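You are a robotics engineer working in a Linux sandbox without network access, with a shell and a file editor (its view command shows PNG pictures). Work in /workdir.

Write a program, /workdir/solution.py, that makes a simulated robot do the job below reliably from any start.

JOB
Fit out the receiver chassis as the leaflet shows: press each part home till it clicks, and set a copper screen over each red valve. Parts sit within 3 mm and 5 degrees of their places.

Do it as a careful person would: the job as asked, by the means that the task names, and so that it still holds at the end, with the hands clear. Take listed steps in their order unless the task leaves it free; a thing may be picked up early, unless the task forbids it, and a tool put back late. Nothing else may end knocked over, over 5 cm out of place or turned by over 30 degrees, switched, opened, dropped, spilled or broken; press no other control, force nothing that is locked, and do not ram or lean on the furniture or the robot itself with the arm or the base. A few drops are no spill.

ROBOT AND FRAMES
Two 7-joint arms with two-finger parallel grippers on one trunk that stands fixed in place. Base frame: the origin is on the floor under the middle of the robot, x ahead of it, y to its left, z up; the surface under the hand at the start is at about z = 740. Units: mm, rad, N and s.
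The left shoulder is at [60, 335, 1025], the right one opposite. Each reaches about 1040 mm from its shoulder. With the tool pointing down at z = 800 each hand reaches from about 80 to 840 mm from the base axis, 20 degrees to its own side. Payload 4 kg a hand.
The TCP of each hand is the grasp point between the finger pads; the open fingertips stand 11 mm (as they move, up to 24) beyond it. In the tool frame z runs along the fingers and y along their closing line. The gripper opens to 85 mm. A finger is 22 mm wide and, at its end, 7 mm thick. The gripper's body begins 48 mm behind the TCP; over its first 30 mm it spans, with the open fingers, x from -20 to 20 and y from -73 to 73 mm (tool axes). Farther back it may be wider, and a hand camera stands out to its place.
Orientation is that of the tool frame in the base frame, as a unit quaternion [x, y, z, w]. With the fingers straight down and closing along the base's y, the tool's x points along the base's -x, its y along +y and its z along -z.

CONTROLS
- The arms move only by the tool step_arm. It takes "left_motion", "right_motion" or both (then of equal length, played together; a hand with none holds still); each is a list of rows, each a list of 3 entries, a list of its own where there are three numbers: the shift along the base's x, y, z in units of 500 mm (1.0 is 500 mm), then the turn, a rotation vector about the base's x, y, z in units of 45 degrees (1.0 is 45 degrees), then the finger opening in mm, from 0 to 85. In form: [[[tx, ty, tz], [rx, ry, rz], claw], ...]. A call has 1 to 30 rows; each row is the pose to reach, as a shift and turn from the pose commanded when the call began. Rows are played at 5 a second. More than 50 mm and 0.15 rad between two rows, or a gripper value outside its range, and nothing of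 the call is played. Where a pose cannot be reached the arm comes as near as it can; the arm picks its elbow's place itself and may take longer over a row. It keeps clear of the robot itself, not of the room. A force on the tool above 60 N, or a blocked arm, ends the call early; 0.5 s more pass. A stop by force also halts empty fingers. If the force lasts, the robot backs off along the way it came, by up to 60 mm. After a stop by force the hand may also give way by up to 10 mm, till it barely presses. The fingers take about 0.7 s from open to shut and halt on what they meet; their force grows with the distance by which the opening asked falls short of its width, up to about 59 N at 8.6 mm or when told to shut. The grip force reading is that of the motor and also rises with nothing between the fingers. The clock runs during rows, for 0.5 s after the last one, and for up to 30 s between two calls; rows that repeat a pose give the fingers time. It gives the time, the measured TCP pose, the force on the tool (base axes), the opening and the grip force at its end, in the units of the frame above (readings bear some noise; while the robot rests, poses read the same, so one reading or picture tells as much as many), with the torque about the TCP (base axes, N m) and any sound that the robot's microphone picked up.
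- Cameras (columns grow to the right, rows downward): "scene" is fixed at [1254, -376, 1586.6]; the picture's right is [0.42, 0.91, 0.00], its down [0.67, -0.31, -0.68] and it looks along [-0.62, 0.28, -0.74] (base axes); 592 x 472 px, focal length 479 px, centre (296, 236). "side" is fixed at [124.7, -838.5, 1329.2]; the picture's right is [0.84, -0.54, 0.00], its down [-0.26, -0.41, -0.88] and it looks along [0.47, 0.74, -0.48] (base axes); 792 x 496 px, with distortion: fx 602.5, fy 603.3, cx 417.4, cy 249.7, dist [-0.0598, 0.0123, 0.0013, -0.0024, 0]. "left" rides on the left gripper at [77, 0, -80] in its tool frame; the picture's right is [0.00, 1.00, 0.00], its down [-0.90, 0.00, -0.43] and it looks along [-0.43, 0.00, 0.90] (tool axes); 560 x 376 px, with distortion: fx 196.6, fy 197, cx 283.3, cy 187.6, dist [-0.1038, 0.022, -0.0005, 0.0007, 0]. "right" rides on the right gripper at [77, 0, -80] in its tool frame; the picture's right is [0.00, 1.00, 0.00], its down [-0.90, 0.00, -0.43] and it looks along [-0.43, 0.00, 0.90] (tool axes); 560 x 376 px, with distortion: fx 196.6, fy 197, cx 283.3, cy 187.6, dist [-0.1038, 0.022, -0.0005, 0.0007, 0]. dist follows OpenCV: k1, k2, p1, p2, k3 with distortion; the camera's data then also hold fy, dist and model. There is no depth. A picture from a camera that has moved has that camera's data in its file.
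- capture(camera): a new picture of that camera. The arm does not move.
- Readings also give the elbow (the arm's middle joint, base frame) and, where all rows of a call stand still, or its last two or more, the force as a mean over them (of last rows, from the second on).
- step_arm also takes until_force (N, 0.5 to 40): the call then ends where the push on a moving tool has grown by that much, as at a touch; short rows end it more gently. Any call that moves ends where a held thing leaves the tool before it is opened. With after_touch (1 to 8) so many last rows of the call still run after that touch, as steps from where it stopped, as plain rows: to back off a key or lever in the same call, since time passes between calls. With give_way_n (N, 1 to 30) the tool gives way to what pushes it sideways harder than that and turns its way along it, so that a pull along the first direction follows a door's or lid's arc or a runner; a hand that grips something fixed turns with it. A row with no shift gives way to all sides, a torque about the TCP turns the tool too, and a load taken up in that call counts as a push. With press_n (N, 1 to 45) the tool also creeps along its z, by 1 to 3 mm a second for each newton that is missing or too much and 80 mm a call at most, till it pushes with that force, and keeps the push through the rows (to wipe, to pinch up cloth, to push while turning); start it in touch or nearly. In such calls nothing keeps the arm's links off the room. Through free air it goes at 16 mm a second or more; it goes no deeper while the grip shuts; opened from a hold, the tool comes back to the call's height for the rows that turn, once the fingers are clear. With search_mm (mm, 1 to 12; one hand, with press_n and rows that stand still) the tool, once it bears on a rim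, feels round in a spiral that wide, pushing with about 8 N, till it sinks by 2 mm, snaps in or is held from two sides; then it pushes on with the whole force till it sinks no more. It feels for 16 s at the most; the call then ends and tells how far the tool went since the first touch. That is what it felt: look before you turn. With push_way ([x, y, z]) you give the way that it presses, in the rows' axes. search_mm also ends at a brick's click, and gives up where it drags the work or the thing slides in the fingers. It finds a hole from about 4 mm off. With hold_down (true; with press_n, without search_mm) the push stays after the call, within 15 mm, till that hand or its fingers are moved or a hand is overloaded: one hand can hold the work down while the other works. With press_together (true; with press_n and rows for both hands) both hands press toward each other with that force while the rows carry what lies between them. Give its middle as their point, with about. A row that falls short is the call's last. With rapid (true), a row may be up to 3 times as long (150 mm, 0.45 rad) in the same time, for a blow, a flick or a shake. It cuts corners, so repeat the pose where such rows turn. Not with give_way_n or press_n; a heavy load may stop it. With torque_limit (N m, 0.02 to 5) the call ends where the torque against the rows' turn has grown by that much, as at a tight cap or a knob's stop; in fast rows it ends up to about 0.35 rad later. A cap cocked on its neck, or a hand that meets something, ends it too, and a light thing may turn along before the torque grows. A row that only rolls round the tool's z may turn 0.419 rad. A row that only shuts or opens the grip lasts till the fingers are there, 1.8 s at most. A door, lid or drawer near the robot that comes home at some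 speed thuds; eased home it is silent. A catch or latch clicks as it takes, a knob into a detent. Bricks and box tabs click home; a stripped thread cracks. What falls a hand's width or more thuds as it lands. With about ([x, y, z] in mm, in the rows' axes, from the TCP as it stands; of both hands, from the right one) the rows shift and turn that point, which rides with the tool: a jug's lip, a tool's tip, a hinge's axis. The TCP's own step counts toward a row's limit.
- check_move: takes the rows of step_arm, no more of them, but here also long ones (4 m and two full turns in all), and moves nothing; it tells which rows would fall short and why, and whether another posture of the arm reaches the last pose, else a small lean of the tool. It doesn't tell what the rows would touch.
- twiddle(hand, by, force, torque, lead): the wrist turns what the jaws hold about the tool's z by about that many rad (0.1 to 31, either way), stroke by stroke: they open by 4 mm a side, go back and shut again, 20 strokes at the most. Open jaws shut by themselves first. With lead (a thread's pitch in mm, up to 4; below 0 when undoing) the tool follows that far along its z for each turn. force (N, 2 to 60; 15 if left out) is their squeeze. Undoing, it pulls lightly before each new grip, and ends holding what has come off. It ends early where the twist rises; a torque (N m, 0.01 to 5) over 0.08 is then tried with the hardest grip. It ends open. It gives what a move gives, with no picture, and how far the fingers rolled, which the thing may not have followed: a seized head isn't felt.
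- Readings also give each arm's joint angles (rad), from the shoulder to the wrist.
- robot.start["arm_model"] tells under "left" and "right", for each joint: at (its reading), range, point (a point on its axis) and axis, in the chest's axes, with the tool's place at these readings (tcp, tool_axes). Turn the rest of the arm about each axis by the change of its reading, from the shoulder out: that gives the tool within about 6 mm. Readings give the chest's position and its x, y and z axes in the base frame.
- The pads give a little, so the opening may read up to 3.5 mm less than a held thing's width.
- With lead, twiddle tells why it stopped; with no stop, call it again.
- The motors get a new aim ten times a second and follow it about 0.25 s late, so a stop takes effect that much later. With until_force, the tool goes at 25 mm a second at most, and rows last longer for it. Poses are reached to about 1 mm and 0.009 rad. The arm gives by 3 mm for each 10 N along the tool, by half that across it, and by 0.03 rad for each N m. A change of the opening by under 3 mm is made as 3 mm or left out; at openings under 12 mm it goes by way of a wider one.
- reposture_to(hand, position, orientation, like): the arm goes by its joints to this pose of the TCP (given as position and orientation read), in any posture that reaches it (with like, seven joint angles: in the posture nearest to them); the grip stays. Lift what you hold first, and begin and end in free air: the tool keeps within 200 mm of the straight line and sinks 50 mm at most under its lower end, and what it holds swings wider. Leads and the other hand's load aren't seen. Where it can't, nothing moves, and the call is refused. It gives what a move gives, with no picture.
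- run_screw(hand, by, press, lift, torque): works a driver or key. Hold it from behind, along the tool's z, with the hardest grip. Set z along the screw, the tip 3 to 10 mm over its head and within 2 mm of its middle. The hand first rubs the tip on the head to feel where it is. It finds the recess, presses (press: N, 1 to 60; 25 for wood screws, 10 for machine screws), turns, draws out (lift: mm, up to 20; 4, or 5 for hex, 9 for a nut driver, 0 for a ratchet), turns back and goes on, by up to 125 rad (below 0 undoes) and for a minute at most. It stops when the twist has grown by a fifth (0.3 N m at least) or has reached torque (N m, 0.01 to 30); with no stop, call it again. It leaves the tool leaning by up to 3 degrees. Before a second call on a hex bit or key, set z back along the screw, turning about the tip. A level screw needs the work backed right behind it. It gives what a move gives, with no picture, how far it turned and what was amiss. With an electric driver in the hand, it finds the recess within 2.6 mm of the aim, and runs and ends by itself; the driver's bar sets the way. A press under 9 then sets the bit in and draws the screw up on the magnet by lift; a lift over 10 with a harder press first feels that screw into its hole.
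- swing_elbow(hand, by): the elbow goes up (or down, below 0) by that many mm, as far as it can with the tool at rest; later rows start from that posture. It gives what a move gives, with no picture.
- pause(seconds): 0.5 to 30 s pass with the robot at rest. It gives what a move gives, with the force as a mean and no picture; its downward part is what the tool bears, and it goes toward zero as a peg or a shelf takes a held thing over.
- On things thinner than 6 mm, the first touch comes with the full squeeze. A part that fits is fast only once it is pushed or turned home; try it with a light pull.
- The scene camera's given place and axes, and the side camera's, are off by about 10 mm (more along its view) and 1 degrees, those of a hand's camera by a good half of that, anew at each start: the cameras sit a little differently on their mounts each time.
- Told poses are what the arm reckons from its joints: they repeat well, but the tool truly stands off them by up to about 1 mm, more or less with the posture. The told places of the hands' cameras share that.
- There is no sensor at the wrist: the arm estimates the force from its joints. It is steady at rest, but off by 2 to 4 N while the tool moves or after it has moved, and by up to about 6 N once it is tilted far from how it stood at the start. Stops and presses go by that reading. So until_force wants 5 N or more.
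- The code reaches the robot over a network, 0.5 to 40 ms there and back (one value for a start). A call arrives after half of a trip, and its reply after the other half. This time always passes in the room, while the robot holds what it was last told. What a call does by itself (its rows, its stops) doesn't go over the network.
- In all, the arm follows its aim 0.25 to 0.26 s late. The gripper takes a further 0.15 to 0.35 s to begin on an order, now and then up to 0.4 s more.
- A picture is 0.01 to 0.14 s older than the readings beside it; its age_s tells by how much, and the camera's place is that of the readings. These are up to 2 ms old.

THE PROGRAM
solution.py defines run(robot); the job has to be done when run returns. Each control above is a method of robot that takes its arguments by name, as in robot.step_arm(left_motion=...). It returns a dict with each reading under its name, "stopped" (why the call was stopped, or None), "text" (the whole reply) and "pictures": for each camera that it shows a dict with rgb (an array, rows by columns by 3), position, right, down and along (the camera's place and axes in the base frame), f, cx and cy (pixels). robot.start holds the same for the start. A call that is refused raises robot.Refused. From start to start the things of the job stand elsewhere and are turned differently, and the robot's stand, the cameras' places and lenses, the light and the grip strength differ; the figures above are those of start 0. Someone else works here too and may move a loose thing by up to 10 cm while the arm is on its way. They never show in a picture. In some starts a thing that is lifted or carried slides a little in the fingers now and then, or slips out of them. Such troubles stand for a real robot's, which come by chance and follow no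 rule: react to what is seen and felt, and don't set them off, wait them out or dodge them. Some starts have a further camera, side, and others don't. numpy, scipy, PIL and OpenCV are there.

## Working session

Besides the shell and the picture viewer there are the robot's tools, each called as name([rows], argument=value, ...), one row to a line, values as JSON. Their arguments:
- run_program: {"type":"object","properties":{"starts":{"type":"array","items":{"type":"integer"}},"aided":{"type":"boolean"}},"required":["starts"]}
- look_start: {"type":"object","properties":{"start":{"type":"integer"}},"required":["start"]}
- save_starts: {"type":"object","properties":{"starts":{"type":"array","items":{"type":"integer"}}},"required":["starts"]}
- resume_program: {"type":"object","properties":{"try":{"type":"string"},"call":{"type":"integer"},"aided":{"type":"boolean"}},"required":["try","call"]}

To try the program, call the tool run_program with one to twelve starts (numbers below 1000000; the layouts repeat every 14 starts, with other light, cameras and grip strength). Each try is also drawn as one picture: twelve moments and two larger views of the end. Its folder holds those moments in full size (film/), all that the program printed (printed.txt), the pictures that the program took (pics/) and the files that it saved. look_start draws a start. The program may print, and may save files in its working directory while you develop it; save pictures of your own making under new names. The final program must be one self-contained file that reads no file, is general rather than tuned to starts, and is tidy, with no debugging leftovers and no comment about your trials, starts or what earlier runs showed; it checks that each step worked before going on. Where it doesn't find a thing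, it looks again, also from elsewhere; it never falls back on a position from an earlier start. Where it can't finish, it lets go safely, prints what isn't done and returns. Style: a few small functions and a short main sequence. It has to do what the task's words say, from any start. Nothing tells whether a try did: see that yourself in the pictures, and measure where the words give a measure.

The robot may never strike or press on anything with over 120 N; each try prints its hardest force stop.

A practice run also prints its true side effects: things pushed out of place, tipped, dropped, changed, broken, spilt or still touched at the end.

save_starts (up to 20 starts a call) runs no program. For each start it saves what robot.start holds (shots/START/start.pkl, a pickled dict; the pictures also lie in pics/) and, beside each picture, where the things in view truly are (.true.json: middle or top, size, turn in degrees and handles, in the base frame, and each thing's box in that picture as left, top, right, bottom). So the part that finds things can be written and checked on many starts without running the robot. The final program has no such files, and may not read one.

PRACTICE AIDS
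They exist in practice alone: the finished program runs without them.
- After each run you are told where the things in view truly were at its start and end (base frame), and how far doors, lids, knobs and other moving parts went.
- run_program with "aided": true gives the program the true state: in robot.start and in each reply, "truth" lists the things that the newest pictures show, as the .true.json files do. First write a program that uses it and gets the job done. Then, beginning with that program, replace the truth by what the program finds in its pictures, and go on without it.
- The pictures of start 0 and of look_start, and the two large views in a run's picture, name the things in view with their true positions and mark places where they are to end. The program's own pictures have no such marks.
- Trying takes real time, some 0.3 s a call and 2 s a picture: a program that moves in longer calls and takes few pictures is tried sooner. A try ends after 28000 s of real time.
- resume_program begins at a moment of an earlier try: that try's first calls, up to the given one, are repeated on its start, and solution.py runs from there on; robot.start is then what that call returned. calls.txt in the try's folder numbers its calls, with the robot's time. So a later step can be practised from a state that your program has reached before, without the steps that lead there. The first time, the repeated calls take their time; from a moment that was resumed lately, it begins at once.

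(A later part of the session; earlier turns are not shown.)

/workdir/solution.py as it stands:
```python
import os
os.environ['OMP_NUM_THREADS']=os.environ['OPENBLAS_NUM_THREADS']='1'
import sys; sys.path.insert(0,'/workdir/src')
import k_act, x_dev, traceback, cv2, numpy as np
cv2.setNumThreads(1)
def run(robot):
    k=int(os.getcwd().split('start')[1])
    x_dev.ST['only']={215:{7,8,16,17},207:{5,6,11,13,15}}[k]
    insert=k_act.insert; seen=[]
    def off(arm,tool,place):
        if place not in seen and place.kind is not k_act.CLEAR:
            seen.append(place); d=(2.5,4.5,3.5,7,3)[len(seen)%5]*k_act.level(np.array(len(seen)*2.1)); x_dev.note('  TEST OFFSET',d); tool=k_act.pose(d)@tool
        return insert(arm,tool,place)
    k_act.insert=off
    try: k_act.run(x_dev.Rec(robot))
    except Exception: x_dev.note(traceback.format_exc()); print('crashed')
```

run_program(starts=[215,207], aided=true)

```text
start 215: the program ran to its end; ended at 441 s after 245 calls; force stops 0; side effects: none; picture: runs/033_start215/film.png
truly, at the start (base frame, mm): copper screen middle [439.0, 304.0, 777.0], turned 176.0 degrees; copper screen middle [511.0, -167.0, 785.0], turned -1.0 degrees; green coil middle [848.0, 272.0, 755.0], turned -164.0 degrees; blue coil middle [460.0, 74.0, 755.0], turned 75.0 degrees; red valve middle [768.0, 357.0, 763.0], turned 96.0 degrees; red valve middle [627.0, 300.0, 790.0], turned -90.0 degrees; gold valve middle [581.0, -212.0, 764.0], turned 37.0 degrees; clear valve middle [737.0, 418.0, 763.0], turned -169.0 degrees; clear valve middle [479.0, -106.0, 755.0], turned 147.0 degrees; square filter can middle [627.0, 375.0, 782.0], turned -90.0 degrees; square filter can middle [627.0, -275.0, 782.0],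 turned -90.0 degrees; smoothing capacitor middle [846.0, -144.0, 755.0], turned 53.0 degrees; smoothing capacitor middle [517.0, -294.0, 763.0], turned -79.0 degrees; large knob middle [480.0, 218.0, 751.0], turned -34.0 degrees; small knob middle [565.0, 455.0, 759.0], turned 28.0 degrees; small knob middle [497.0, -424.0, 751.0], turned 24.0 degrees
truly, at the end (base frame, mm): copper screen middle [439.0, 304.0, 777.0], turned 176.0 degrees; copper screen middle [511.0, -167.0, 785.0], turned -1.0 degrees; green coil middle [848.0, 272.0, 755.0], turned -164.0 degrees; blue coil middle [460.0, 74.0, 755.0], turned 75.0 degrees; red valve middle [764.0, 357.0, 764.0], turned -177.0 degrees; red valve middle [627.0, 300.0, 790.0], turned -90.0 degrees; gold valve middle [581.0, -212.0, 764.0], turned 37.0 degrees; clear valve middle [707.0, 80.0, 830.0], turned 106.0 degrees; clear valve middle [707.0, -100.0, 830.0], turned -115.0 degrees; square filter can middle [642.0, -40.0, 818.0], turned -90.0 degrees; square filter can middle [642.0, 80.0, 818.0], turned 0.0 degrees; smoothing capacitor middle [846.0, -144.0, 755.0], turned 53.0 degrees; smoothing capacitor middle [517.0, -294.0, 763.0], turned -79.0 degrees; large knob middle [480.0, 218.0, 751.0], turned -34.0 degrees; small knob middle [565.0, 455.0, 759.0], turned 28.0 degrees; small knob middle [497.0, -424.0, 751.0], turned 24.0 degrees
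Not fitted: large knob, small knob, small knob, fuse, lamp, capacitor, capacitor, blue coil, green coil, red valve, red valve, copper screen, copper screen, gold valve.

start 207: the program ran to its end; ended at 719 s after 419 calls; force stops 0; side effects: none; picture: runs/033_start207/film.png
truly, at the start (base frame, mm): copper screen middle [698.0, 326.0, 785.0], turned -52.0 degrees; copper screen middle [817.0, -112.0, 777.0], turned -30.0 degrees; green coil middle [799.0, 157.0, 755.0], turned -101.0 degrees; blue coil middle [792.0, 508.0, 755.0], turned 2.0 degrees; red valve middle [765.0, 384.0, 763.0], turned 97.0 degrees; red valve middle [627.0, 300.0, 790.0], turned -90.0 degrees; gold valve middle [493.0, -143.0, 758.0], turned -178.0 degrees; clear valve middle [605.0, 536.0, 755.0], turned -168.0 degrees; clear valve middle [807.0, -199.0, 758.0], turned 0.0 degrees; square filter can middle [627.0, 375.0, 782.0], turned -90.0 degrees; square filter can middle [627.0, -275.0, 782.0], turned -90.0 degrees; smoothing capacitor middle [482.0, -202.0, 763.0], turned 63.0 degrees; smoothing capacitor middle [583.0, -272.0, 763.0], turned -23.0 degrees; large knob middle [497.0, 551.0, 751.0], turned 102.0 degrees; small knob middle [493.0, 212.0, 751.0], turned 122.0 degrees; small knob middle [464.0, -80.0, 751.0], turned -153.0 degrees
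truly, at the end (base frame, mm): copper screen middle [698.0, 326.0, 785.0], turned -52.0 degrees; copper screen middle [643.0, 139.0, 821.0], turned -16.0 degrees; green coil middle [799.0, 157.0, 755.0], turned -101.0 degrees; blue coil middle [792.0, 508.0, 755.0], turned 2.0 degrees; red valve middle [761.0, 384.0, 764.0], turned -174.0 degrees; red valve middle [641.0, 140.0, 827.0], turned -107.0 degrees; gold valve middle [641.0, -101.0, 823.0], turned 86.0 degrees; clear valve middle [605.0, 536.0, 755.0], turned -168.0 degrees; clear valve middle [824.0, -154.0, 755.0], turned -110.0 degrees; square filter can middle [627.0, 375.0, 782.0], turned -90.0 degrees; square filter can middle [627.0, -275.0, 782.0], turned -90.0 degrees; smoothing capacitor middle [707.0, 20.0, 815.0], turned 157.0 degrees; smoothing capacitor middle [707.0, -40.0, 815.0], turned -77.0 degrees; large knob middle [497.0, 551.0, 751.0], turned 102.0 degrees; small knob middle [493.0, 212.0, 751.0], turned 122.0 degrees; small knob middle [464.0, -80.0, 751.0], turned -153.0 degrees
capacitor: the part did not click
Not fitted: large knob, small knob, small knob, fuse, lamp, square can, square can, blue coil, green coil, red valve, copper screen, clear valve, clear valve.
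```

```bash
cd /workdir; ls; ls runs | tail -8; grep -n -i -E "search|pop|MISHAP|click|slip" runs/033_start207/log.txt | head -80
```

```text
__pycache__
bias.py
build.py
cam0.py
colours.json
cp.py
data.py
dr.py
ed.py
exp.py
fake.py
fin.py
fin2.py
fit0.py
fit1.py
kin.py
kin0.py
kin1.py
lg.py
m1.py
m2.py
m3.py
m4.py
meas0.py
mkev.py
mkscenes.py
pics
pv.py
runs
rv.py
rv2.py
sa.py
shots
slips.py
solution.py
src
start0
t1.py
t10.py
t11.py
t12.py
t13.py
t14.py
t15.py
t16.py
t17.py
t18.py
t19.py
t2.py
t20.py
t21.py
t22.py
t23.py
t24.py
t25.py
t26.py
t27.py
t28.py
t29.py
t3.py
t30.py
t31.py
t32.py
t33.py
t34.py
t35.py
t36.py
t37.py
t38.py
t39.py
t4.py
t40.py
t41.py
t42.py
t43.py
t44.py
t45.py
t46.py
t47.py
t48.py
t49.py
t5.py
t50.py
t51.py
t52.py
t53.py
t54.py
t55.py
t56.py
t57.py
t58.py
t59.py
t6.py
t7.py
t8.py
t9.py
tmp
train.py
train2.py
un.py
undef.py
v1.py
v2.py
view.py
x_press.py
028_start215
028_start216
029_start215
030_start215
031_start214
032_start216
033_start207
033_start215
14:170#74   search  [ 2.3 -2.9  7. ] [-2.5  0.2 -0.3] stopped in row 5 (right hand): it sank and bears again, or is held from two sides; the commanded pose is now the measured one
34:194#92   search  [-1.7 -1.9  8.1] [0.8 1.7 1.1] stopped in row 5 (right hand): it sank and bears again, or is held from two sides; the commanded pose is now the measured one
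94:270#158   MISHAP the part did not click
118:416#241     bear 42 CLICK [-0.8  0.1 -0.1] [-1.4  1.1 35.7] [ -8.    3.8 -33.5] [-0.4 -1.8  0.4]
119:418#242     bear 0 CLICK [-0.4  0.  -0.1] [ 2.3 -2.   1.5] [-0.8  0.1 -0.1] [-0.3 -0.6 -0. ]
139:518#298   search  [1.6 2.4 1.6] [ 3.7 -0.5  2. ] stopped in row 5 (right hand): it sank and bears again, or is held from two sides; the commanded pose is now the measured one
143:522#302     bear 42 CLICK [-0. -0. -0.] [ 0.7 -0.4 23.3] [ -4.4  -1.5 -18.4] [ 2.1 -0.7 -0.5]
144:523#303     bear 0 CLICK [0.3 0.4 0.3] [ 3.7 -0.3  2.4] [-0. -0. -0.] [ 0.7 -0.2 -0.1]
157:573#328   search  [-6.5  0.2  5.1] [-1.   1.7  1.4] stopped in row 5 (right hand): it sank and bears again, or is held from two sides; the commanded pose is now the measured one
160:576#331     bear 42 CLICK [-0.3 -0.4  0.3] [ 1.5  1.  10.5] [-2.6 -2.2 -9.9] [ 0.4 -0.4 -0.4]
161:577#332     bear 0 CLICK [ 0.  -0.2  0.4] [-1.8  2.9  1.7] [-0.3 -0.4  0.3] [ 0.3 -0.1  0. ]
174:632#360   search  [ 2.  -3.3  0.1] [-0.9  2.1  1.3] stopped in row 5 (right hand): it sank and bears again, or is held from two sides; the commanded pose is now the measured one
190:689#397     bear 42 CLICK [0.6 2.7 0.9] [ 4.   1.6 13.4] [ -2.9   3.8 -10. ] [-0.6 -0.6  0.4]
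191:690#398     bear 0 CLICK [1.  2.  1.1] [3.8 1.4 5.4] [0.6 2.7 0.9] [ 0.1 -0.5  0.3]
```

```bash
cd /workdir; cp solution.py tmp/devstub.py; cp tmp/cand2.py solution.py; wc solution.py; diff -r tmp/src_v10 src
```

```text
  2006  13232 101719 solution.py
Binary files tmp/src_v10/__pycache__/c_chassis.cpython-313.pyc and src/__pycache__/c_chassis.cpython-313.pyc differ
Binary files tmp/src_v10/__pycache__/f_colours.cpython-313.pyc and src/__pycache__/f_colours.cpython-313.pyc differ
Binary files tmp/src_v10/__pycache__/h_scene.cpython-313.pyc and src/__pycache__/h_scene.cpython-313.pyc differ
Binary files tmp/src_v10/__pycache__/k_act.cpython-313.pyc and src/__pycache__/k_act.cpython-313.pyc differ
diff -r tmp/src_v10/f_colours.py src/f_colours.py
22c22
<     'glass':  [-0.19, 0.33, -0.14, 0.05, 0.06, 0.20, -0.78, 0.13, -0.20],
---
>     'glass':  [-0.21, 0.35, 0.01, 0.055, 0.06, 0.27, -0.78, -0.05, -0.10],
diff -r tmp/src_v10/k_act.py src/k_act.py
170c170,173
<     found = not arm.move(rest=4, press_n=12, search_mm=5, push_way=[0, 0, -1]) and 'it sank' in arm.stopped
---
>     rim = arm.pose[2, 3]
>     if arm.move(rest=4, press_n=12, search_mm=5, push_way=[0, 0, -1]):
>         arm.move(raised(arm.aim, -12), step=2.5, until_force=4)  # it takes a stop to make the commanded pose the measured one
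>     found = 'it sank' in str(arm.stopped) or arm.pose[2, 3] < rim - 2.5
```

```bash
cd /workdir; cat runs/033_start207/log.txt | cut -c1-220 | sed -n 1,215p
```

```text
10#4 chassis [649.2  52.7 784. ] 319
95#50 calibrated 11 0.30 [-7.5 -2.9 -0.1  5.4 -1.6  3.7  0.1  0.3 -0.5 -0.4  0.8 -1.3  0.1  0.1 -0.  -0.   0.4  3.6 -7.8  0.6  0.5 -0.5  0.6 -0.2  0.5 -1.2 -0.1  0.4  0.1]
95#50 explored [641.6  49.8 784. ] -0.07 [1, -1] True missing [] [8.3 8.7 8.8 8.3 7.  7.9 7.9 9.4 8.5 6.9 6.3 7.4 7.5 9.6 8.8 8.6 5.4 8.4]
95#50 capacitor right fit [ 481.5 -201.3  762.8] axis [ 8.7 -5.   0. ] angle -45.00 [-14.4   0.   26.9] 3.15
136#55   close [ 0.6 -1.4  0.2] 0.88 q 0.83 0.85 shown 2.00 was 0.79 | true [-0.2  0.7  0. ] tilt 90
141#58   width 30.0 [-0.3  0.3  0.1] [ 3.9 -2.6  0. ]
143#59   skim 7 5.00 35.00
154#67   TEST OFFSET [-2.3  3.9  0. ]
158#69   down  [0.5 1.1 9.4] [-1.6  0.2  1.4] [-0.4  0.2  1.5] 30.0
158#70     bear 12  [-0.4  0.1  9.3] [0.1 1.9 5.4] [-0.8  0.1  4.4] [ 0.3 -0.5  0. ]
159#71     bear 12  [-0.4  0.1  9.3] [-1.7  0.9 10.4] [-1.7 -0.4 -0.3] [ 0.3 -0.6 -0.1]
160#72     bear 12  [-0.5  0.1  9.3] [-0.7  1.4 11.7] [-2.  -0.7 -2.2] [ 0.3 -0.7 -0.1]
161#73     bear 0  [-1.  -1.1  9.2] [-1.7  1.1  1.8] [-0.5  0.1  9.3] [0. 0. 0.]
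170#74   search  [ 2.3 -2.9  7. ] [-2.5  0.2 -0.3] stopped in row 5 (right hand): it sank and bears again, or is held from two sides; the commanded pose is now the measured one
171#75     bear 42  [-0.1  0.   6.8] [-2.9 -1.   3.5] [-1.4 -0.6  2. ] [-0.9 -0.8  2.4]
172#76     bear 42  [-0.4 -0.1  6.7] [-1.1 -0.4  8.7] [-3.1 -1.2 -3. ] [-0.7 -1.1  2.4]
173#77     bear 42  [-0.5  0.   6.6] [-1.7 -1.1 14.3] [-4.1 -1.8 -8. ] [-0.7 -1.5  2.4]
174#78     bear 42  [-0.9 -0.1  6.9] [-2.1 -0.1 20. ] [ -5.1  -2.4 -13. ] [-0.9 -1.8  2.4]
175#79     bear 42  [-1.  -0.1  6.8] [-2.3 -0.2 24.9] [ -6.1  -3.  -18. ] [-1.1 -2.   2.3]
176#80     bear 42  [-1.1  0.   6.8] [-2.6 -0.1 30.4] [ -7.2  -3.6 -23. ] [-1.1 -2.3  2.2]
177#81     bear 42  [-1.1  0.   6.7] [-3.3 -0.4 35.7] [ -8.4  -4.2 -28. ] [-1.3 -2.5  2.1]
178#82 STOP step_arm stopped in row 2 (right hand): the arm was blocked (hand on something outside); the commanded pose is now the  [0.644, 1.168, -0.422, 1.063, 1.384, 1.197, 1.126] [0.653, 1.166, -0.408, 1.061, 1.377, 
178#82     bear 42  [-0.8  0.3  6.7] [-3.7 -1.6  0.4] [-0.8  0.3  6.7] [-1.5 -2.7  2.1]
179#83     bear 42  [-1.2  0.2  6.7] [-0.5 -1.1  4.8] [-2.7 -0.5  1.7] [-1.5 -3.2  2. ]
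180#84     bear 42  [-1.3  0.3  6.7] [-2.8 -1.4 10.2] [-3.3 -1.2 -3.3] [-1.6 -3.3  2. ]
181#85     bear 42  [-1.4  0.3  6.6] [-1.4 -0.9 15.4] [-4.5 -1.9 -8.3] [-1.7 -3.9  1.9]
182#86     bear 42  [-1.3  0.4  6.5] [-4.2 -1.2 21.1] [ -5.   -2.7 -13.3] [-1.7 -4.   1.9]
183#87     bear 42  [-1.5  0.4  6.5] [-2.7 -0.2 25.6] [ -6.9  -3.4 -18.3] [-1.8 -4.5  1.9]
184#88     bear 42  [-1.6  0.5  6.4] [-3.1 -0.3 31. ] [ -8.   -4.2 -23.3] [-2.  -4.7  1.7]
185#89     bear 42  [-1.7  0.4  6.5] [-1.5  1.3 36.3] [ -9.3  -5.1 -28.3] [-1.9 -5.1  1.8]
186#90 STOP step_arm stopped in row 2 (right hand): the arm was blocked (hand on something outside); the commanded pose is now the  [0.674, 1.168, -0.379, 1.086, 1.405, 1.192, 1.061] [0.681, 1.169, -0.368, 1.08, 1.398, 1
186#90     bear 42  [-1.   0.8  6.3] [-2.3 -1.5 -0.3] [-1.   0.8  6.3] [-2.  -5.2  1.8]
187#91     bear 0  [-0.4 -0.2  7.1] [-0.6 -1.6  2.3] [-1.   0.8  6.3] [-0.  -0.2  0.2]
194#92   search  [-1.7 -1.9  8.1] [0.8 1.7 1.1] stopped in row 5 (right hand): it sank and bears again, or is held from two sides; the commanded pose is now the measured one
195#93     bear 42  [0.  0.3 7.6] [3.  3.5 4.4] [-1.1 -0.6  3.1] [ 0.8 -1.4 -1.3]
196#94     bear 42  [0.2 0.8 7.3] [0.8 1.  9.3] [-1.4 -0.3 -1.9] [ 0.6 -1.5 -1.5]
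197#95     bear 42  [0.  0.8 7.3] [ 2.5  2.9 14.3] [-2.6 -1.3 -6.9] [ 0.8 -1.9 -1.4]
198#96     bear 42  [-0.   0.8  7.2] [ 0.   1.5 20. ] [ -3.2  -1.5 -11.9] [ 0.6 -2.1 -1.6]
199#97     bear 42  [-0.1  0.9  7.2] [-0.5  1.4 25.7] [ -4.3  -2.5 -16.9] [ 0.6 -2.4 -1.7]
200#98     bear 42  [-0.3  0.8  7.2] [ 0.9  2.8 30.5] [ -5.3  -3.4 -21.9] [ 0.7 -2.8 -1.6]
201#99     bear 42  [-0.3  0.8  7.1] [ 0.4  2.5 35.9] [ -6.3  -3.7 -26.9] [ 0.7 -3.2 -1.7]
202#100 STOP step_arm stopped in row 2 (right hand): the arm was blocked (hand on something outside); the commanded pose is now the  [0.668, 1.168, -0.375, 1.03, 1.318, 1.199, 1.093] [0.675, 1.169, -0.365, 1.025, 1.311, 
202#100     bear 42  [-0.3  1.1  7.3] [-1.7  1.2  2. ] [-0.3  1.1  7.3] [ 0.3 -3.2 -1.8]
203#101     bear 42  [-0.5  1.   7.3] [-0.4  2.5  6.6] [-1.4  0.1  2.3] [ 0.6 -3.6 -1.7]
204#102     bear 42  [-0.6  1.   7.2] [-0.8  2.4 12. ] [-2.3 -0.5 -2.7] [ 0.4 -3.9 -1.9]
205#103     bear 42  [-0.6  1.1  7.2] [-3.   1.3 17.5] [-3.1 -1.  -7.7] [ 0.3 -4.  -1.9]
206#104     bear 42  [-0.8  1.   7.2] [-2.4  2.6 22.9] [ -4.7  -2.1 -12.7] [ 0.5 -4.5 -1.9]
207#105     bear 42  [-1.   0.9  6.9] [-3.   2.2 28.3] [ -5.9  -2.6 -17.7] [ 0.4 -4.8 -1.9]
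208#106     bear 42  [-1.2  1.   6.8] [-1.6  2.5 33.4] [ -7.4  -3.2 -22.7] [ 0.4 -5.1 -1.9]
208#107     bear 42  [-1.2  1.   6.8] [-2.2  2.1 38.8] [ -8.   -3.7 -27.7] [ 0.4 -5.5 -2. ]
210#108 STOP step_arm stopped in row 1 (right hand): the arm was blocked (hand on something outside); the commanded pose is now the  [0.693, 1.168, -0.337, 1.052, 1.337, 1.19, 1.031] [0.7, 1.168, -0.326, 1.051, 1.33, 1.1
210#108     bear 42  [-1.3  1.1  6.8] [-2.3  0.8  2.5] [-1.3  1.1  6.8] [ 0.  -5.6 -2.1]
210#109     bear 0  [0.5 1.  7.2] [-0.1  1.4  2.4] [-1.3  1.1  6.8] [ 0.3 -0.2  0.1]
225#116   down  [-0.2  0.2  4.6] [ 0.  -0.8  0.1] [-2.   0.9 -0.2] 0.0
226#117     bear 49  [-0.3  0.2  4.5] [-0.5 -0.3  4.7] [-1.2 -0.5 -0.4] [ 0.2 -0.5  0.1]
227#118     bear 49  [-0.4  0.2  4.4] [-0.5 -0.4 10. ] [-2.2 -1.2 -5.4] [ 0.3 -0.8  0. ]
228#119     bear 49  [-0.6  0.1  4.4] [-0.6 -0.3 14.7] [ -3.1  -1.8 -10.4] [ 0.4 -1.   0.2]
229#120     bear 49  [-0.7  0.1  4.3] [-1.5  0.2 19.8] [ -4.   -2.4 -15.4] [ 0.6 -1.3  0.2]
230#121     bear 49  [-1.2 -0.   4.3] [-1.8  0.  24.5] [ -4.8  -3.1 -20.4] [ 0.7 -1.5  0.1]
231#122     bear 49  [-1.4 -0.   4.3] [-2.2 -0.5 29.3] [ -5.6  -3.6 -25.4] [ 0.8 -1.8  0.1]
232#123     bear 49  [-1.5  0.1  4.2] [-2.9  0.1 34.2] [ -6.5  -4.2 -30.4] [ 0.9 -2.2  0.1]
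233#124 STOP step_arm stopped in row 2 (right hand): the arm was blocked; the commanded pose is now the measured one [0.374, 1.049, -0.529, 0.836, 0.677, 1.127, 2.304] [0.375, 1.044, -0.525, 0.845, 0.679, 1.119, 2.3] [0]
233#124     bear 49  [-1.   1.   4.7] [-0.7 -1.2  2. ] [-1.   1.   4.7] [ 1.  -2.4  0.2]
234#125     bear 49  [-1.1  1.   4.7] [-1.  -0.4  6.5] [-1.7 -0.  -0.3] [ 1.3 -2.8  0.2]
235#126     bear 49  [-1.2  0.9  4.6] [-1.6  0.  11.7] [-2.4 -1.  -5.3] [ 1.5 -3.1  0.2]
236#127     bear 49  [-1.3  0.8  4.5] [-2.   0.6 16.4] [ -3.   -1.9 -10.3] [ 1.6 -3.2  0.2]
237#128     bear 49  [-1.4  0.8  4.5] [-2.4  0.1 21.3] [ -3.9  -2.8 -15.3] [ 1.8 -3.6  0.2]
238#129     bear 49  [-1.5  0.7  4.4] [-3.   0.4 26.1] [ -4.9  -3.7 -20.3] [ 2.1 -3.8  0.3]
239#130     bear 49  [-1.8  0.7  4.1] [-3.6  0.  30.9] [ -6.1  -4.6 -25.3] [ 2.1 -4.2  0.3]
240#131     bear 49  [-2.   0.6  4.1] [-2.4  1.1 35.9] [ -7.6  -5.5 -30.3] [ 2.3 -4.5  0.3]
241#132 STOP step_arm stopped in row 2 (right hand): the arm was blocked; the commanded pose is now the measured one [0.36, 1.012, -0.517, 0.932, 0.695, 1.031, 2.258] [0.361, 1.007, -0.513, 0.942, 0.695, 1.023, 2.251] [0
241#132     bear 49  [-2.3  0.6  4.5] [-3.  -1.3  2.9] [-2.3  0.6  4.5] [ 2.4 -4.7  0.2]
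242#133     bear 0  [-0.6  0.2  4.1] [-3.  -0.6  1.8] [-2.3  0.6  4.5] [ 0.2 -0.2  0.2]
251#139   down  [-0.5 -0.1  4.2] [ 1.7 -0.7  0.3] [-1.8  0.7  1.1] 0.0
252#140     bear 49  [-0.4  0.2  4.1] [ 0.3 -1.3  5.3] [-1.3 -0.7 -0.8] [-0.   0.   0.2]
253#141     bear 49  [-0.5  0.1  4. ] [-0.7 -1.1 10.7] [-2.2 -1.3 -5.8] [ 0.2 -0.3  0.2]
254#142     bear 49  [-0.6 -0.   4. ] [-0.7 -1.2 16. ] [ -3.1  -2.  -10.8] [ 0.3 -0.7  0.1]
255#143     bear 49  [-0.7 -0.   3.9] [-0.7 -1.4 20.9] [ -4.   -2.5 -15.8] [ 0.4 -0.9  0.2]
256#144     bear 49  [-0.9 -0.   3.9] [-1.7 -1.9 25.8] [ -4.8  -3.1 -20.8] [ 0.6 -1.1  0.2]
257#145     bear 49  [-1.  -0.1  3.8] [-2.1 -1.1 30.8] [ -5.7  -3.9 -25.8] [ 0.8 -1.5  0.2]
258#146     bear 49  [-1.1 -0.1  3.9] [-3.2 -1.7 35.7] [ -6.7  -4.5 -30.8] [ 0.9 -1.7  0.2]
259#147 STOP step_arm stopped in row 2 (right hand): the arm was blocked; the commanded pose is now the measured one [0.38, 1.052, -0.513, 0.822, 0.658, 1.136, 2.321] [0.379, 1.044, -0.51, 0.841, 0.66, 1.121, 2.311] [0]
259#147     bear 49  [-1.5 -0.2  4.2] [-1.4 -1.1  2.9] [-1.5 -0.2  4.2] [ 0.9 -2.2  0.1]
260#148     bear 49  [-1.5 -0.2  4.1] [-1.2 -0.1  7.4] [-2.  -0.7 -0.8] [ 1.1 -2.3  0.3]
261#149     bear 49  [-1.6 -0.2  4.1] [-3.5 -1.5 12.8] [-2.5 -1.2 -5.8] [ 1.1 -2.5  0.3]
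262#150     bear 49  [-1.8 -0.3  4.1] [-2.1 -1.  17.6] [ -4.   -1.7 -10.8] [ 1.4 -3.   0.2]
263#151     bear 49  [-1.9 -0.3  4.1] [-2.7 -1.2 22.8] [ -4.7  -2.2 -15.8] [ 1.5 -3.2  0.2]
264#152     bear 49  [-2.  -0.3  4. ] [-3.2 -1.9 27.8] [ -5.6  -2.7 -20.8] [ 1.6 -3.6  0.2]
264#153     bear 49  [-2.2 -0.3  3.9] [-4.  -2.2 33.1] [ -6.8  -3.3 -25.8] [ 1.6 -3.8  0.2]
265#154     bear 49  [-2.3 -0.4  3.9] [-4.3 -1.4 38.1] [ -8.3  -4.1 -30.8] [ 1.8 -4.1  0.2]
267#155 STOP step_arm stopped in row 2 (right hand): the arm was blocked; the commanded pose is now the measured one [0.368, 1.016, -0.499, 0.918, 0.677, 1.045, 2.272] [0.368, 1.007, -0.496, 0.937, 0.679, 1.03, 2.262] [0
267#155     bear 49  [-2.8 -0.6  4.1] [-1.8 -0.9  3.9] [-2.8 -0.6  4.1] [ 1.9 -4.4  0.2]
268#156     bear 0  [-1.4 -0.3  3.8] [-1.4  1.1  4.6] [-2.8 -0.6  4.1] [ 0.4 -0.3  0.2]
270#158   MISHAP the part did not click
300#169   chassis [ 0.1 -0.2  0. ] 0.40 1350 1361
309#175   near: capacitor [712.1  18.8 817.5] [ 2.6 -0.2  9.6] 0.76 | true [0.9 0.2 0.5] tilt 14
309#175   looked 3 missing []
309#175 capacitor left detour [712.1  18.8 817.5] axis [ 2.6 -0.2  9.6] angle 30.00 [ 0.5  0.  45.7] 2.40
336#187   close [ 0.3 -0.4 -0. ] 0.61 q 0.88 0.89 shown 2.00 was 0.76 | true [0.6 0.6 0.5] tilt 14
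342#190   width 29.6 [0.8 0.8 0.4] [1.  2.6 1.5]
344#191   skim 8 10.00 45.00
359#202   down  [ 0.5 -0.4  1. ] [ 1.5 -2.4 -0.9] [-0.2  1.2  2.2] 29.6
359#203     bear 0  [-0.1 -0.6  1. ] [0.8 0.7 1.4] [ 0.5 -0.4  1. ] [-0.1 -0.1 -0.2]
370#213   near: capacitor [563.  606.3 770.7] [-0. -0. 10.] 0.79 | true [0.  0.7 0.3] tilt 0
370#213   looked 3 missing []
370#213 capacitor left fit [563.  606.3 770.7] axis [-0. -0. 10.] angle -15.00 [-1.2  0.  43.1] 0.09
386#218   close [0.5 0.6 0. ] 0.01 q 0.77 0.75 shown 2.00 was 0.79 | true [-0.5  0.1  0.3] tilt 0
392#221   width 30.0 [ 0.  -0.8  0.1] [ 0.  -0.5  2.5]
394#222   skim 9 0.00 35.00
409#233   down  [ 0.3 -0.3  1.6] [-0.6  0.8  2.4] [ 1.1 -0.5  0.7] 30.0
410#234     bear 12  [-0.  -0.2  1.5] [-0.3  0.7  7.9] [-1.   0.4 -3.4] [-0.1 -0.3  0.2]
411#235     bear 12  [-0.1  0.   1.5] [-0.2 -0.1 10.6] [-1.7  0.8 -6.7] [-0.2 -0.5  0.2]
412#236     bear 12  [-0.   0.   1.4] [-1.   0.2 13. ] [-2.   1.  -8.5] [-0.2 -0.6  0.2]
413#237     bear 42  [-0.2  0.1  1.4] [-1.6  0.2 18.1] [ -3.2   1.5 -13.5] [-0.3 -0.7  0.2]
414#238     bear 42  [-0.5  0.1  1.1] [-1.4  0.2 22.4] [ -4.2   2.  -18.5] [-0.4 -1.2  0.3]
414#239     bear 42  [-0.7  0.1  0.9] [-2.6  1.6 28.1] [ -5.2   2.5 -23.5] [-0.4 -1.4  0.4]
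415#240     bear 42  [-1.   0.1  0.7] [-2.9  1.9 31.4] [ -6.6   3.1 -28.5] [-0.6 -1.7  0.4]
416#241     bear 42 CLICK [-0.8  0.1 -0.1] [-1.4  1.1 35.7] [ -8.    3.8 -33.5] [-0.4 -1.8  0.4]
418#242     bear 0 CLICK [-0.4  0.  -0.1] [ 2.3 -2.   1.5] [-0.8  0.1 -0.1] [-0.3 -0.6 -0. ]
423#246   chassis [ 0.1 -0.1 -0. ] 0.40 259 266
423#246   seat 1 tilt [ 0.1 -0.1] q 0.68 | true [0.4 0.3 0.2] tilt 0
423#246 capacitor right detour [ 582.6 -271.8  762.9] axis [ 3.9  9.2 -0. ] angle -105.00 [-18.1   0.    3.8] 3.93
441#254   close [-0.2 -1.9  0.1] 0.12 q 0.90 0.89 shown 2.00 was 0.70 | true [0.6 1.7 0. ] tilt 90
447#257   width 29.6 [-0.3  0.3 -0.2] [-0.7  1.7  1.1]
449#258   skim 4 65.33 45.58
464#265   down  [ 0.6  0.4 -0.5] [0.8 0.5 1.3] [-0.6 -0.1 -0.7] 29.6
465#266     bear 0  [ 0.6  0.4 -0.5] [0.1 0.3 0.5] [ 0.6  0.4 -0.5] [ 0.2 -0.   0.1]
483#276   near: capacitor [ 633.3 -475.4  755. ] [-9.7  2.5 -0. ] 0.88 | true [ 0.7 -0.6 -0. ] tilt 90
483#276   looked 3 missing []
483#276 capacitor right fit [ 633.3 -475.4  755. ] axis [-9.7  2.5 -0. ] angle -60.00 [-15.7   0.   37. ] 2.13
489#281   close [ 0.1  0.1 -0. ] 0.00 q 0.88 0.87 shown 2.00 was 0.88 | true [ 0.6 -0.7  0. ] tilt 90
495#284   width 29.6 [-0.2 -0.3  0.2] [-1.9  2.3  2.1]
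496#285   skim 6 5.05 35.00
506#292   TEST OFFSET [-1.7 -3.1  0. ]
509#294   down  [ 0.   0.6 10.3] [-0.5  0.4  0.9] [4.2 0.5 1. ] 29.6
510#295     bear 12  [-0.4 -0.1 10.4] [0.1 1.3 7.2] [-1.1 -0.1  5.3] [ 0.2 -0.2 -0. ]
511#296     bear 12  [-0.5 -0.3 10.4] [ 0.7  1.7 12. ] [-1.8 -0.4  1.6] [ 0.4 -0.3 -0.2]
512#297     bear 0  [-0.8 -1.2 10.3] [4.6 1.5 1.7] [-0.5 -0.3 10.4] [ 0.   0.  -0.1]
518#298   search  [1.6 2.4 1.6] [ 3.7 -0.5  2. ] stopped in row 5 (right hand): it sank and bears again, or is held from two sides; the commanded pose is now the measured one
519#299     bear 42  [ 0.  -0.2  1.4] [-0.6 -0.6  6.4] [-1.2 -0.5 -3.4] [ 1.3 -0.5 -0.2]
520#300     bear 42  [-0.2 -0.4  1.1] [-0.8 -0.4 12.3] [-2.3 -0.9 -8.4] [ 1.6 -0.7 -0.2]
520#301     bear 42  [-0.4 -0.6  0.7] [-0.9 -0.5 18.2] [ -3.4  -1.2 -13.4] [ 2.1 -0.9 -0.2]
522#302     bear 42 CLICK [-0. -0. -0.] [ 0.7 -0.4 23.3] [ -4.4  -1.5 -18.4] [ 2.1 -0.7 -0.5]
523#303     bear 0 CLICK [0.3 0.4 0.3] [ 3.7 -0.3  2.4] [-0. -0. -0.] [ 0.7 -0.2 -0.1]
528#307   chassis [-0.1  0.9  0. ] 1.02 137 177
528#307   seat 1 tilt [-0.   2.8] q 0.65 | true [0.5 0.3 0.2] tilt 0
528#307 red valve right fit [626.8 299.8 790.2] axis [-0.  0. 10.] angle -30.00 [-9.4  0.  51.6] 0.27
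548#313   close [ 0.9 -0.  -0.1] 0.01 q 0.79 0.91 shown 2.00 was 0.83 | true [-0.7  0.2 -0.1] tilt 0
554#316   width 30.8 [-0.3  0.2  0.2] [-1.4  1.4  1.7]
555#317   skim 3 11.43 35.00
560#321   TEST OFFSET [7.  0.1 0. ]
564#323   down  [ 0.5  0.7 10.2] [0.2 0.5 0.9] [-2.   2.1  1.2] 30.8
565#324     bear 12  [-0.5 -0.2 10.2] [0.5 1.5 4.8] [-0.7 -0.3  5.2] [ 0.2 -0.6  0.4]
566#325     bear 12  [-0.8 -0.2 10.1] [-0.1  0.3 10.2] [-1.4 -1.1  0.2] [ 0.2 -0.9  0.2]
566#326     bear 12  [-0.9 -0.  10.1] [-0.9 -0.4 12.5] [-1.5 -1.3 -1.8] [ 0.2 -0.9  0.2]
567#327     bear 0  [-1.3 -1.1 10.2] [-2.1  2.6  1.5] [-0.9 -0.  10.1] [-0.2 -0.  -0.2]
573#328   search  [-6.5  0.2  5.1] [-1.   1.7  1.4] stopped in row 5 (right hand): it sank and bears again, or is held from two sides; the commanded pose is now the measured one
574#329     bear 42  [-0.2 -0.1  5. ] [ 0.1 -1.5  5.6] [-1.  -0.8  0.1] [ 0.1  0.  -0.4]
575#330     bear 42  [-0.5 -0.4  4.7] [-0.7 -1.3 10. ] [-1.9 -1.5 -4.9] [ 0.3 -0.3 -0.4]
576#331     bear 42 CLICK [-0.3 -0.4  0.3] [ 1.5  1.  10.5] [-2.6 -2.2 -9.9] [ 0.4 -0.4 -0.4]
577#332     bear 0 CLICK [ 0.  -0.2  0.4] [-1.8  2.9  1.7] [-0.3 -0.4  0.3] [ 0.3 -0.1  0. ]
582#336   chassis [ 0.3 -0.6  0. ] 0.66 258 305
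582#336   seat 1 tilt [ 1.7 -0.2] q 0.88 | true [0.3 0.2 0. ] tilt 0
582#336 copper screen right fit [ 816.3 -112.3  777. ] axis [ 0.  0. 10.] angle 30.00 [-1.3  0.  64.5] 0.27
598#342   close [-0.   0.4 -0. ] 0.00 q 0.62 0.55 shown 2.00 was 0.89 | true [ 0.7 -0.1  0. ] tilt 0
604#345   width 42.4 [ 0.1 -0.1  0.2] [-1.8  1.3  0.9]
606#346   skim 6 5.79 100.00
613#353   TEST OFFSET [-1.6  2.6  0. ]
620#355   down  [-0.1  0.2 10.3] [ 0.2 -1.7 -0.4] [-0.5  2.7  0.3] 42.4
621#356     bear 12  [-0.2  0.1 10.3] [-0.1 -1.   4.5] [-1.  -0.8  5.3] [ 0.2 -0.1  0.2]
622#357     bear 12  [-0.4  0.  10.4] [-0.4 -0.8  9.5] [-1.9 -1.6  0.3] [ 0.3 -0.4  0.2]
623#358     bear 12  [-0.4  0.1 10.3] [-0.8 -1.3 11.7] [-2.2 -2.  -2.1] [ 0.2 -0.4  0.1]
624#359     bear 0  [-0.4  0.  10.3] [-0.5  1.3  0.2] [-0.4  0.1 10.3] [ 0.1 -0.1  0. ]
632#360   search  [ 2.  -3.3  0.1] [-0.9  2.1  1.3] stopped in row 5 (right hand): it sank and bears again, or is held from two sides; the commanded pose is now the measured one
633#361     bear 8  [-0.3  0.  -0. ] [-1.  -0.5  6.1] [-0.9 -0.8 -4.8] [ 0.4 -0.4 -0.2]
633#362     bear 8  [-0.4 -0.1 -0. ] [-1.3 -0.2  7.9] [-1.2 -1.1 -6.8] [ 0.5 -0.4 -0.1]
634#363     bear 0  [-0.   0.1  0.1] [-1.   2.4  1.1] [-0.4 -0.1 -0. ] [ 0.3  0.1 -0.2]
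640#367   chassis [ 0.1 -0.   0. ] 0.38 113 116
640#367   seat 1 tilt [ 0.3 -0.8] q 0.51 | true [ 1.3 -0.8  0. ] tilt 0
640#367 gold valve left fit [ 492.3 -141.8  757.2] axis [-7.7  6.3 -0.9] angle -45.00 [-11.8   0.   52.8] 1.65
664#379   close [-0.2 -0.4 -0.2] 0.67 q 0.83 0.74 shown 2.00 was 0.79 | true [ 0.9 -0.8  0.9] tilt 95
669#382   width 30.8 [-0.1 -0.2  0.7] [ 0.3 -0.6  4.3]
671#383   skim 6 14.76 35.00
682#390   TEST OFFSET [-1.2 -2.2  0. ]
685#392   down  [1.5 2.1 9.8] [ 1.   1.8 -1.1] [0.9 0.  3.3] 30.8
686#393     bear 12  [1.1 1.9 9.3] [2.1 3.1 3.3] [-0.1  2.2  4.8] [ 0.  -0.2  0.2]
687#394     bear 12  [0.9 2.2 7.1] [3.  2.3 8.1] [-1.3  2.9 -0.2] [-0.3 -0.5  0.1]
688#395     bear 12  [0.9 2.3 5.5] [ 2.8  2.3 10.8] [-1.5  2.9 -3.4] [-0.2 -0.6  0.3]
688#396     bear 12  [1.  2.2 5. ] [ 1.5  4.1 12.7] [-1.5  2.6 -5. ] [-0.3 -0.5  0.1]
689#397     bear 42 CLICK [0.6 2.7 0.9] [ 4.   1.6 13.4] [ -2.9   3.8 -10. ] [-0.6 -0.6  0.4]
690#398     bear 0 CLICK [1.  2.  1.1] [3.8 1.4 5.4] [0.6 2.7 0.9] [ 0.1 -0.5  0.3]
695#402   chassis [ 0.8 -0.7 -0. ] 1.56 39 79
695#402   seat 1 tilt [-0.3 -4.3] q 0.60 | true [-0.4 -0.8  0. ] tilt 2
707#411   seat 4 tilt [-0.5 -1.8] q 0.62 | true [-0.4 -0.8  0. ] tilt 2
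712#417   seat 3 tilt [-0.3 -1.2] q 0.68 | true [-0.4 -0.8  0. ] tilt 2
719#419 done ['large knob', 'small knob', 'small knob', 'fuse', 'lamp', 'square can', 'square can', 'blue coil', 'green coil', 'red valve', 'copper screen', 'clear valve', 'clear valve']
```

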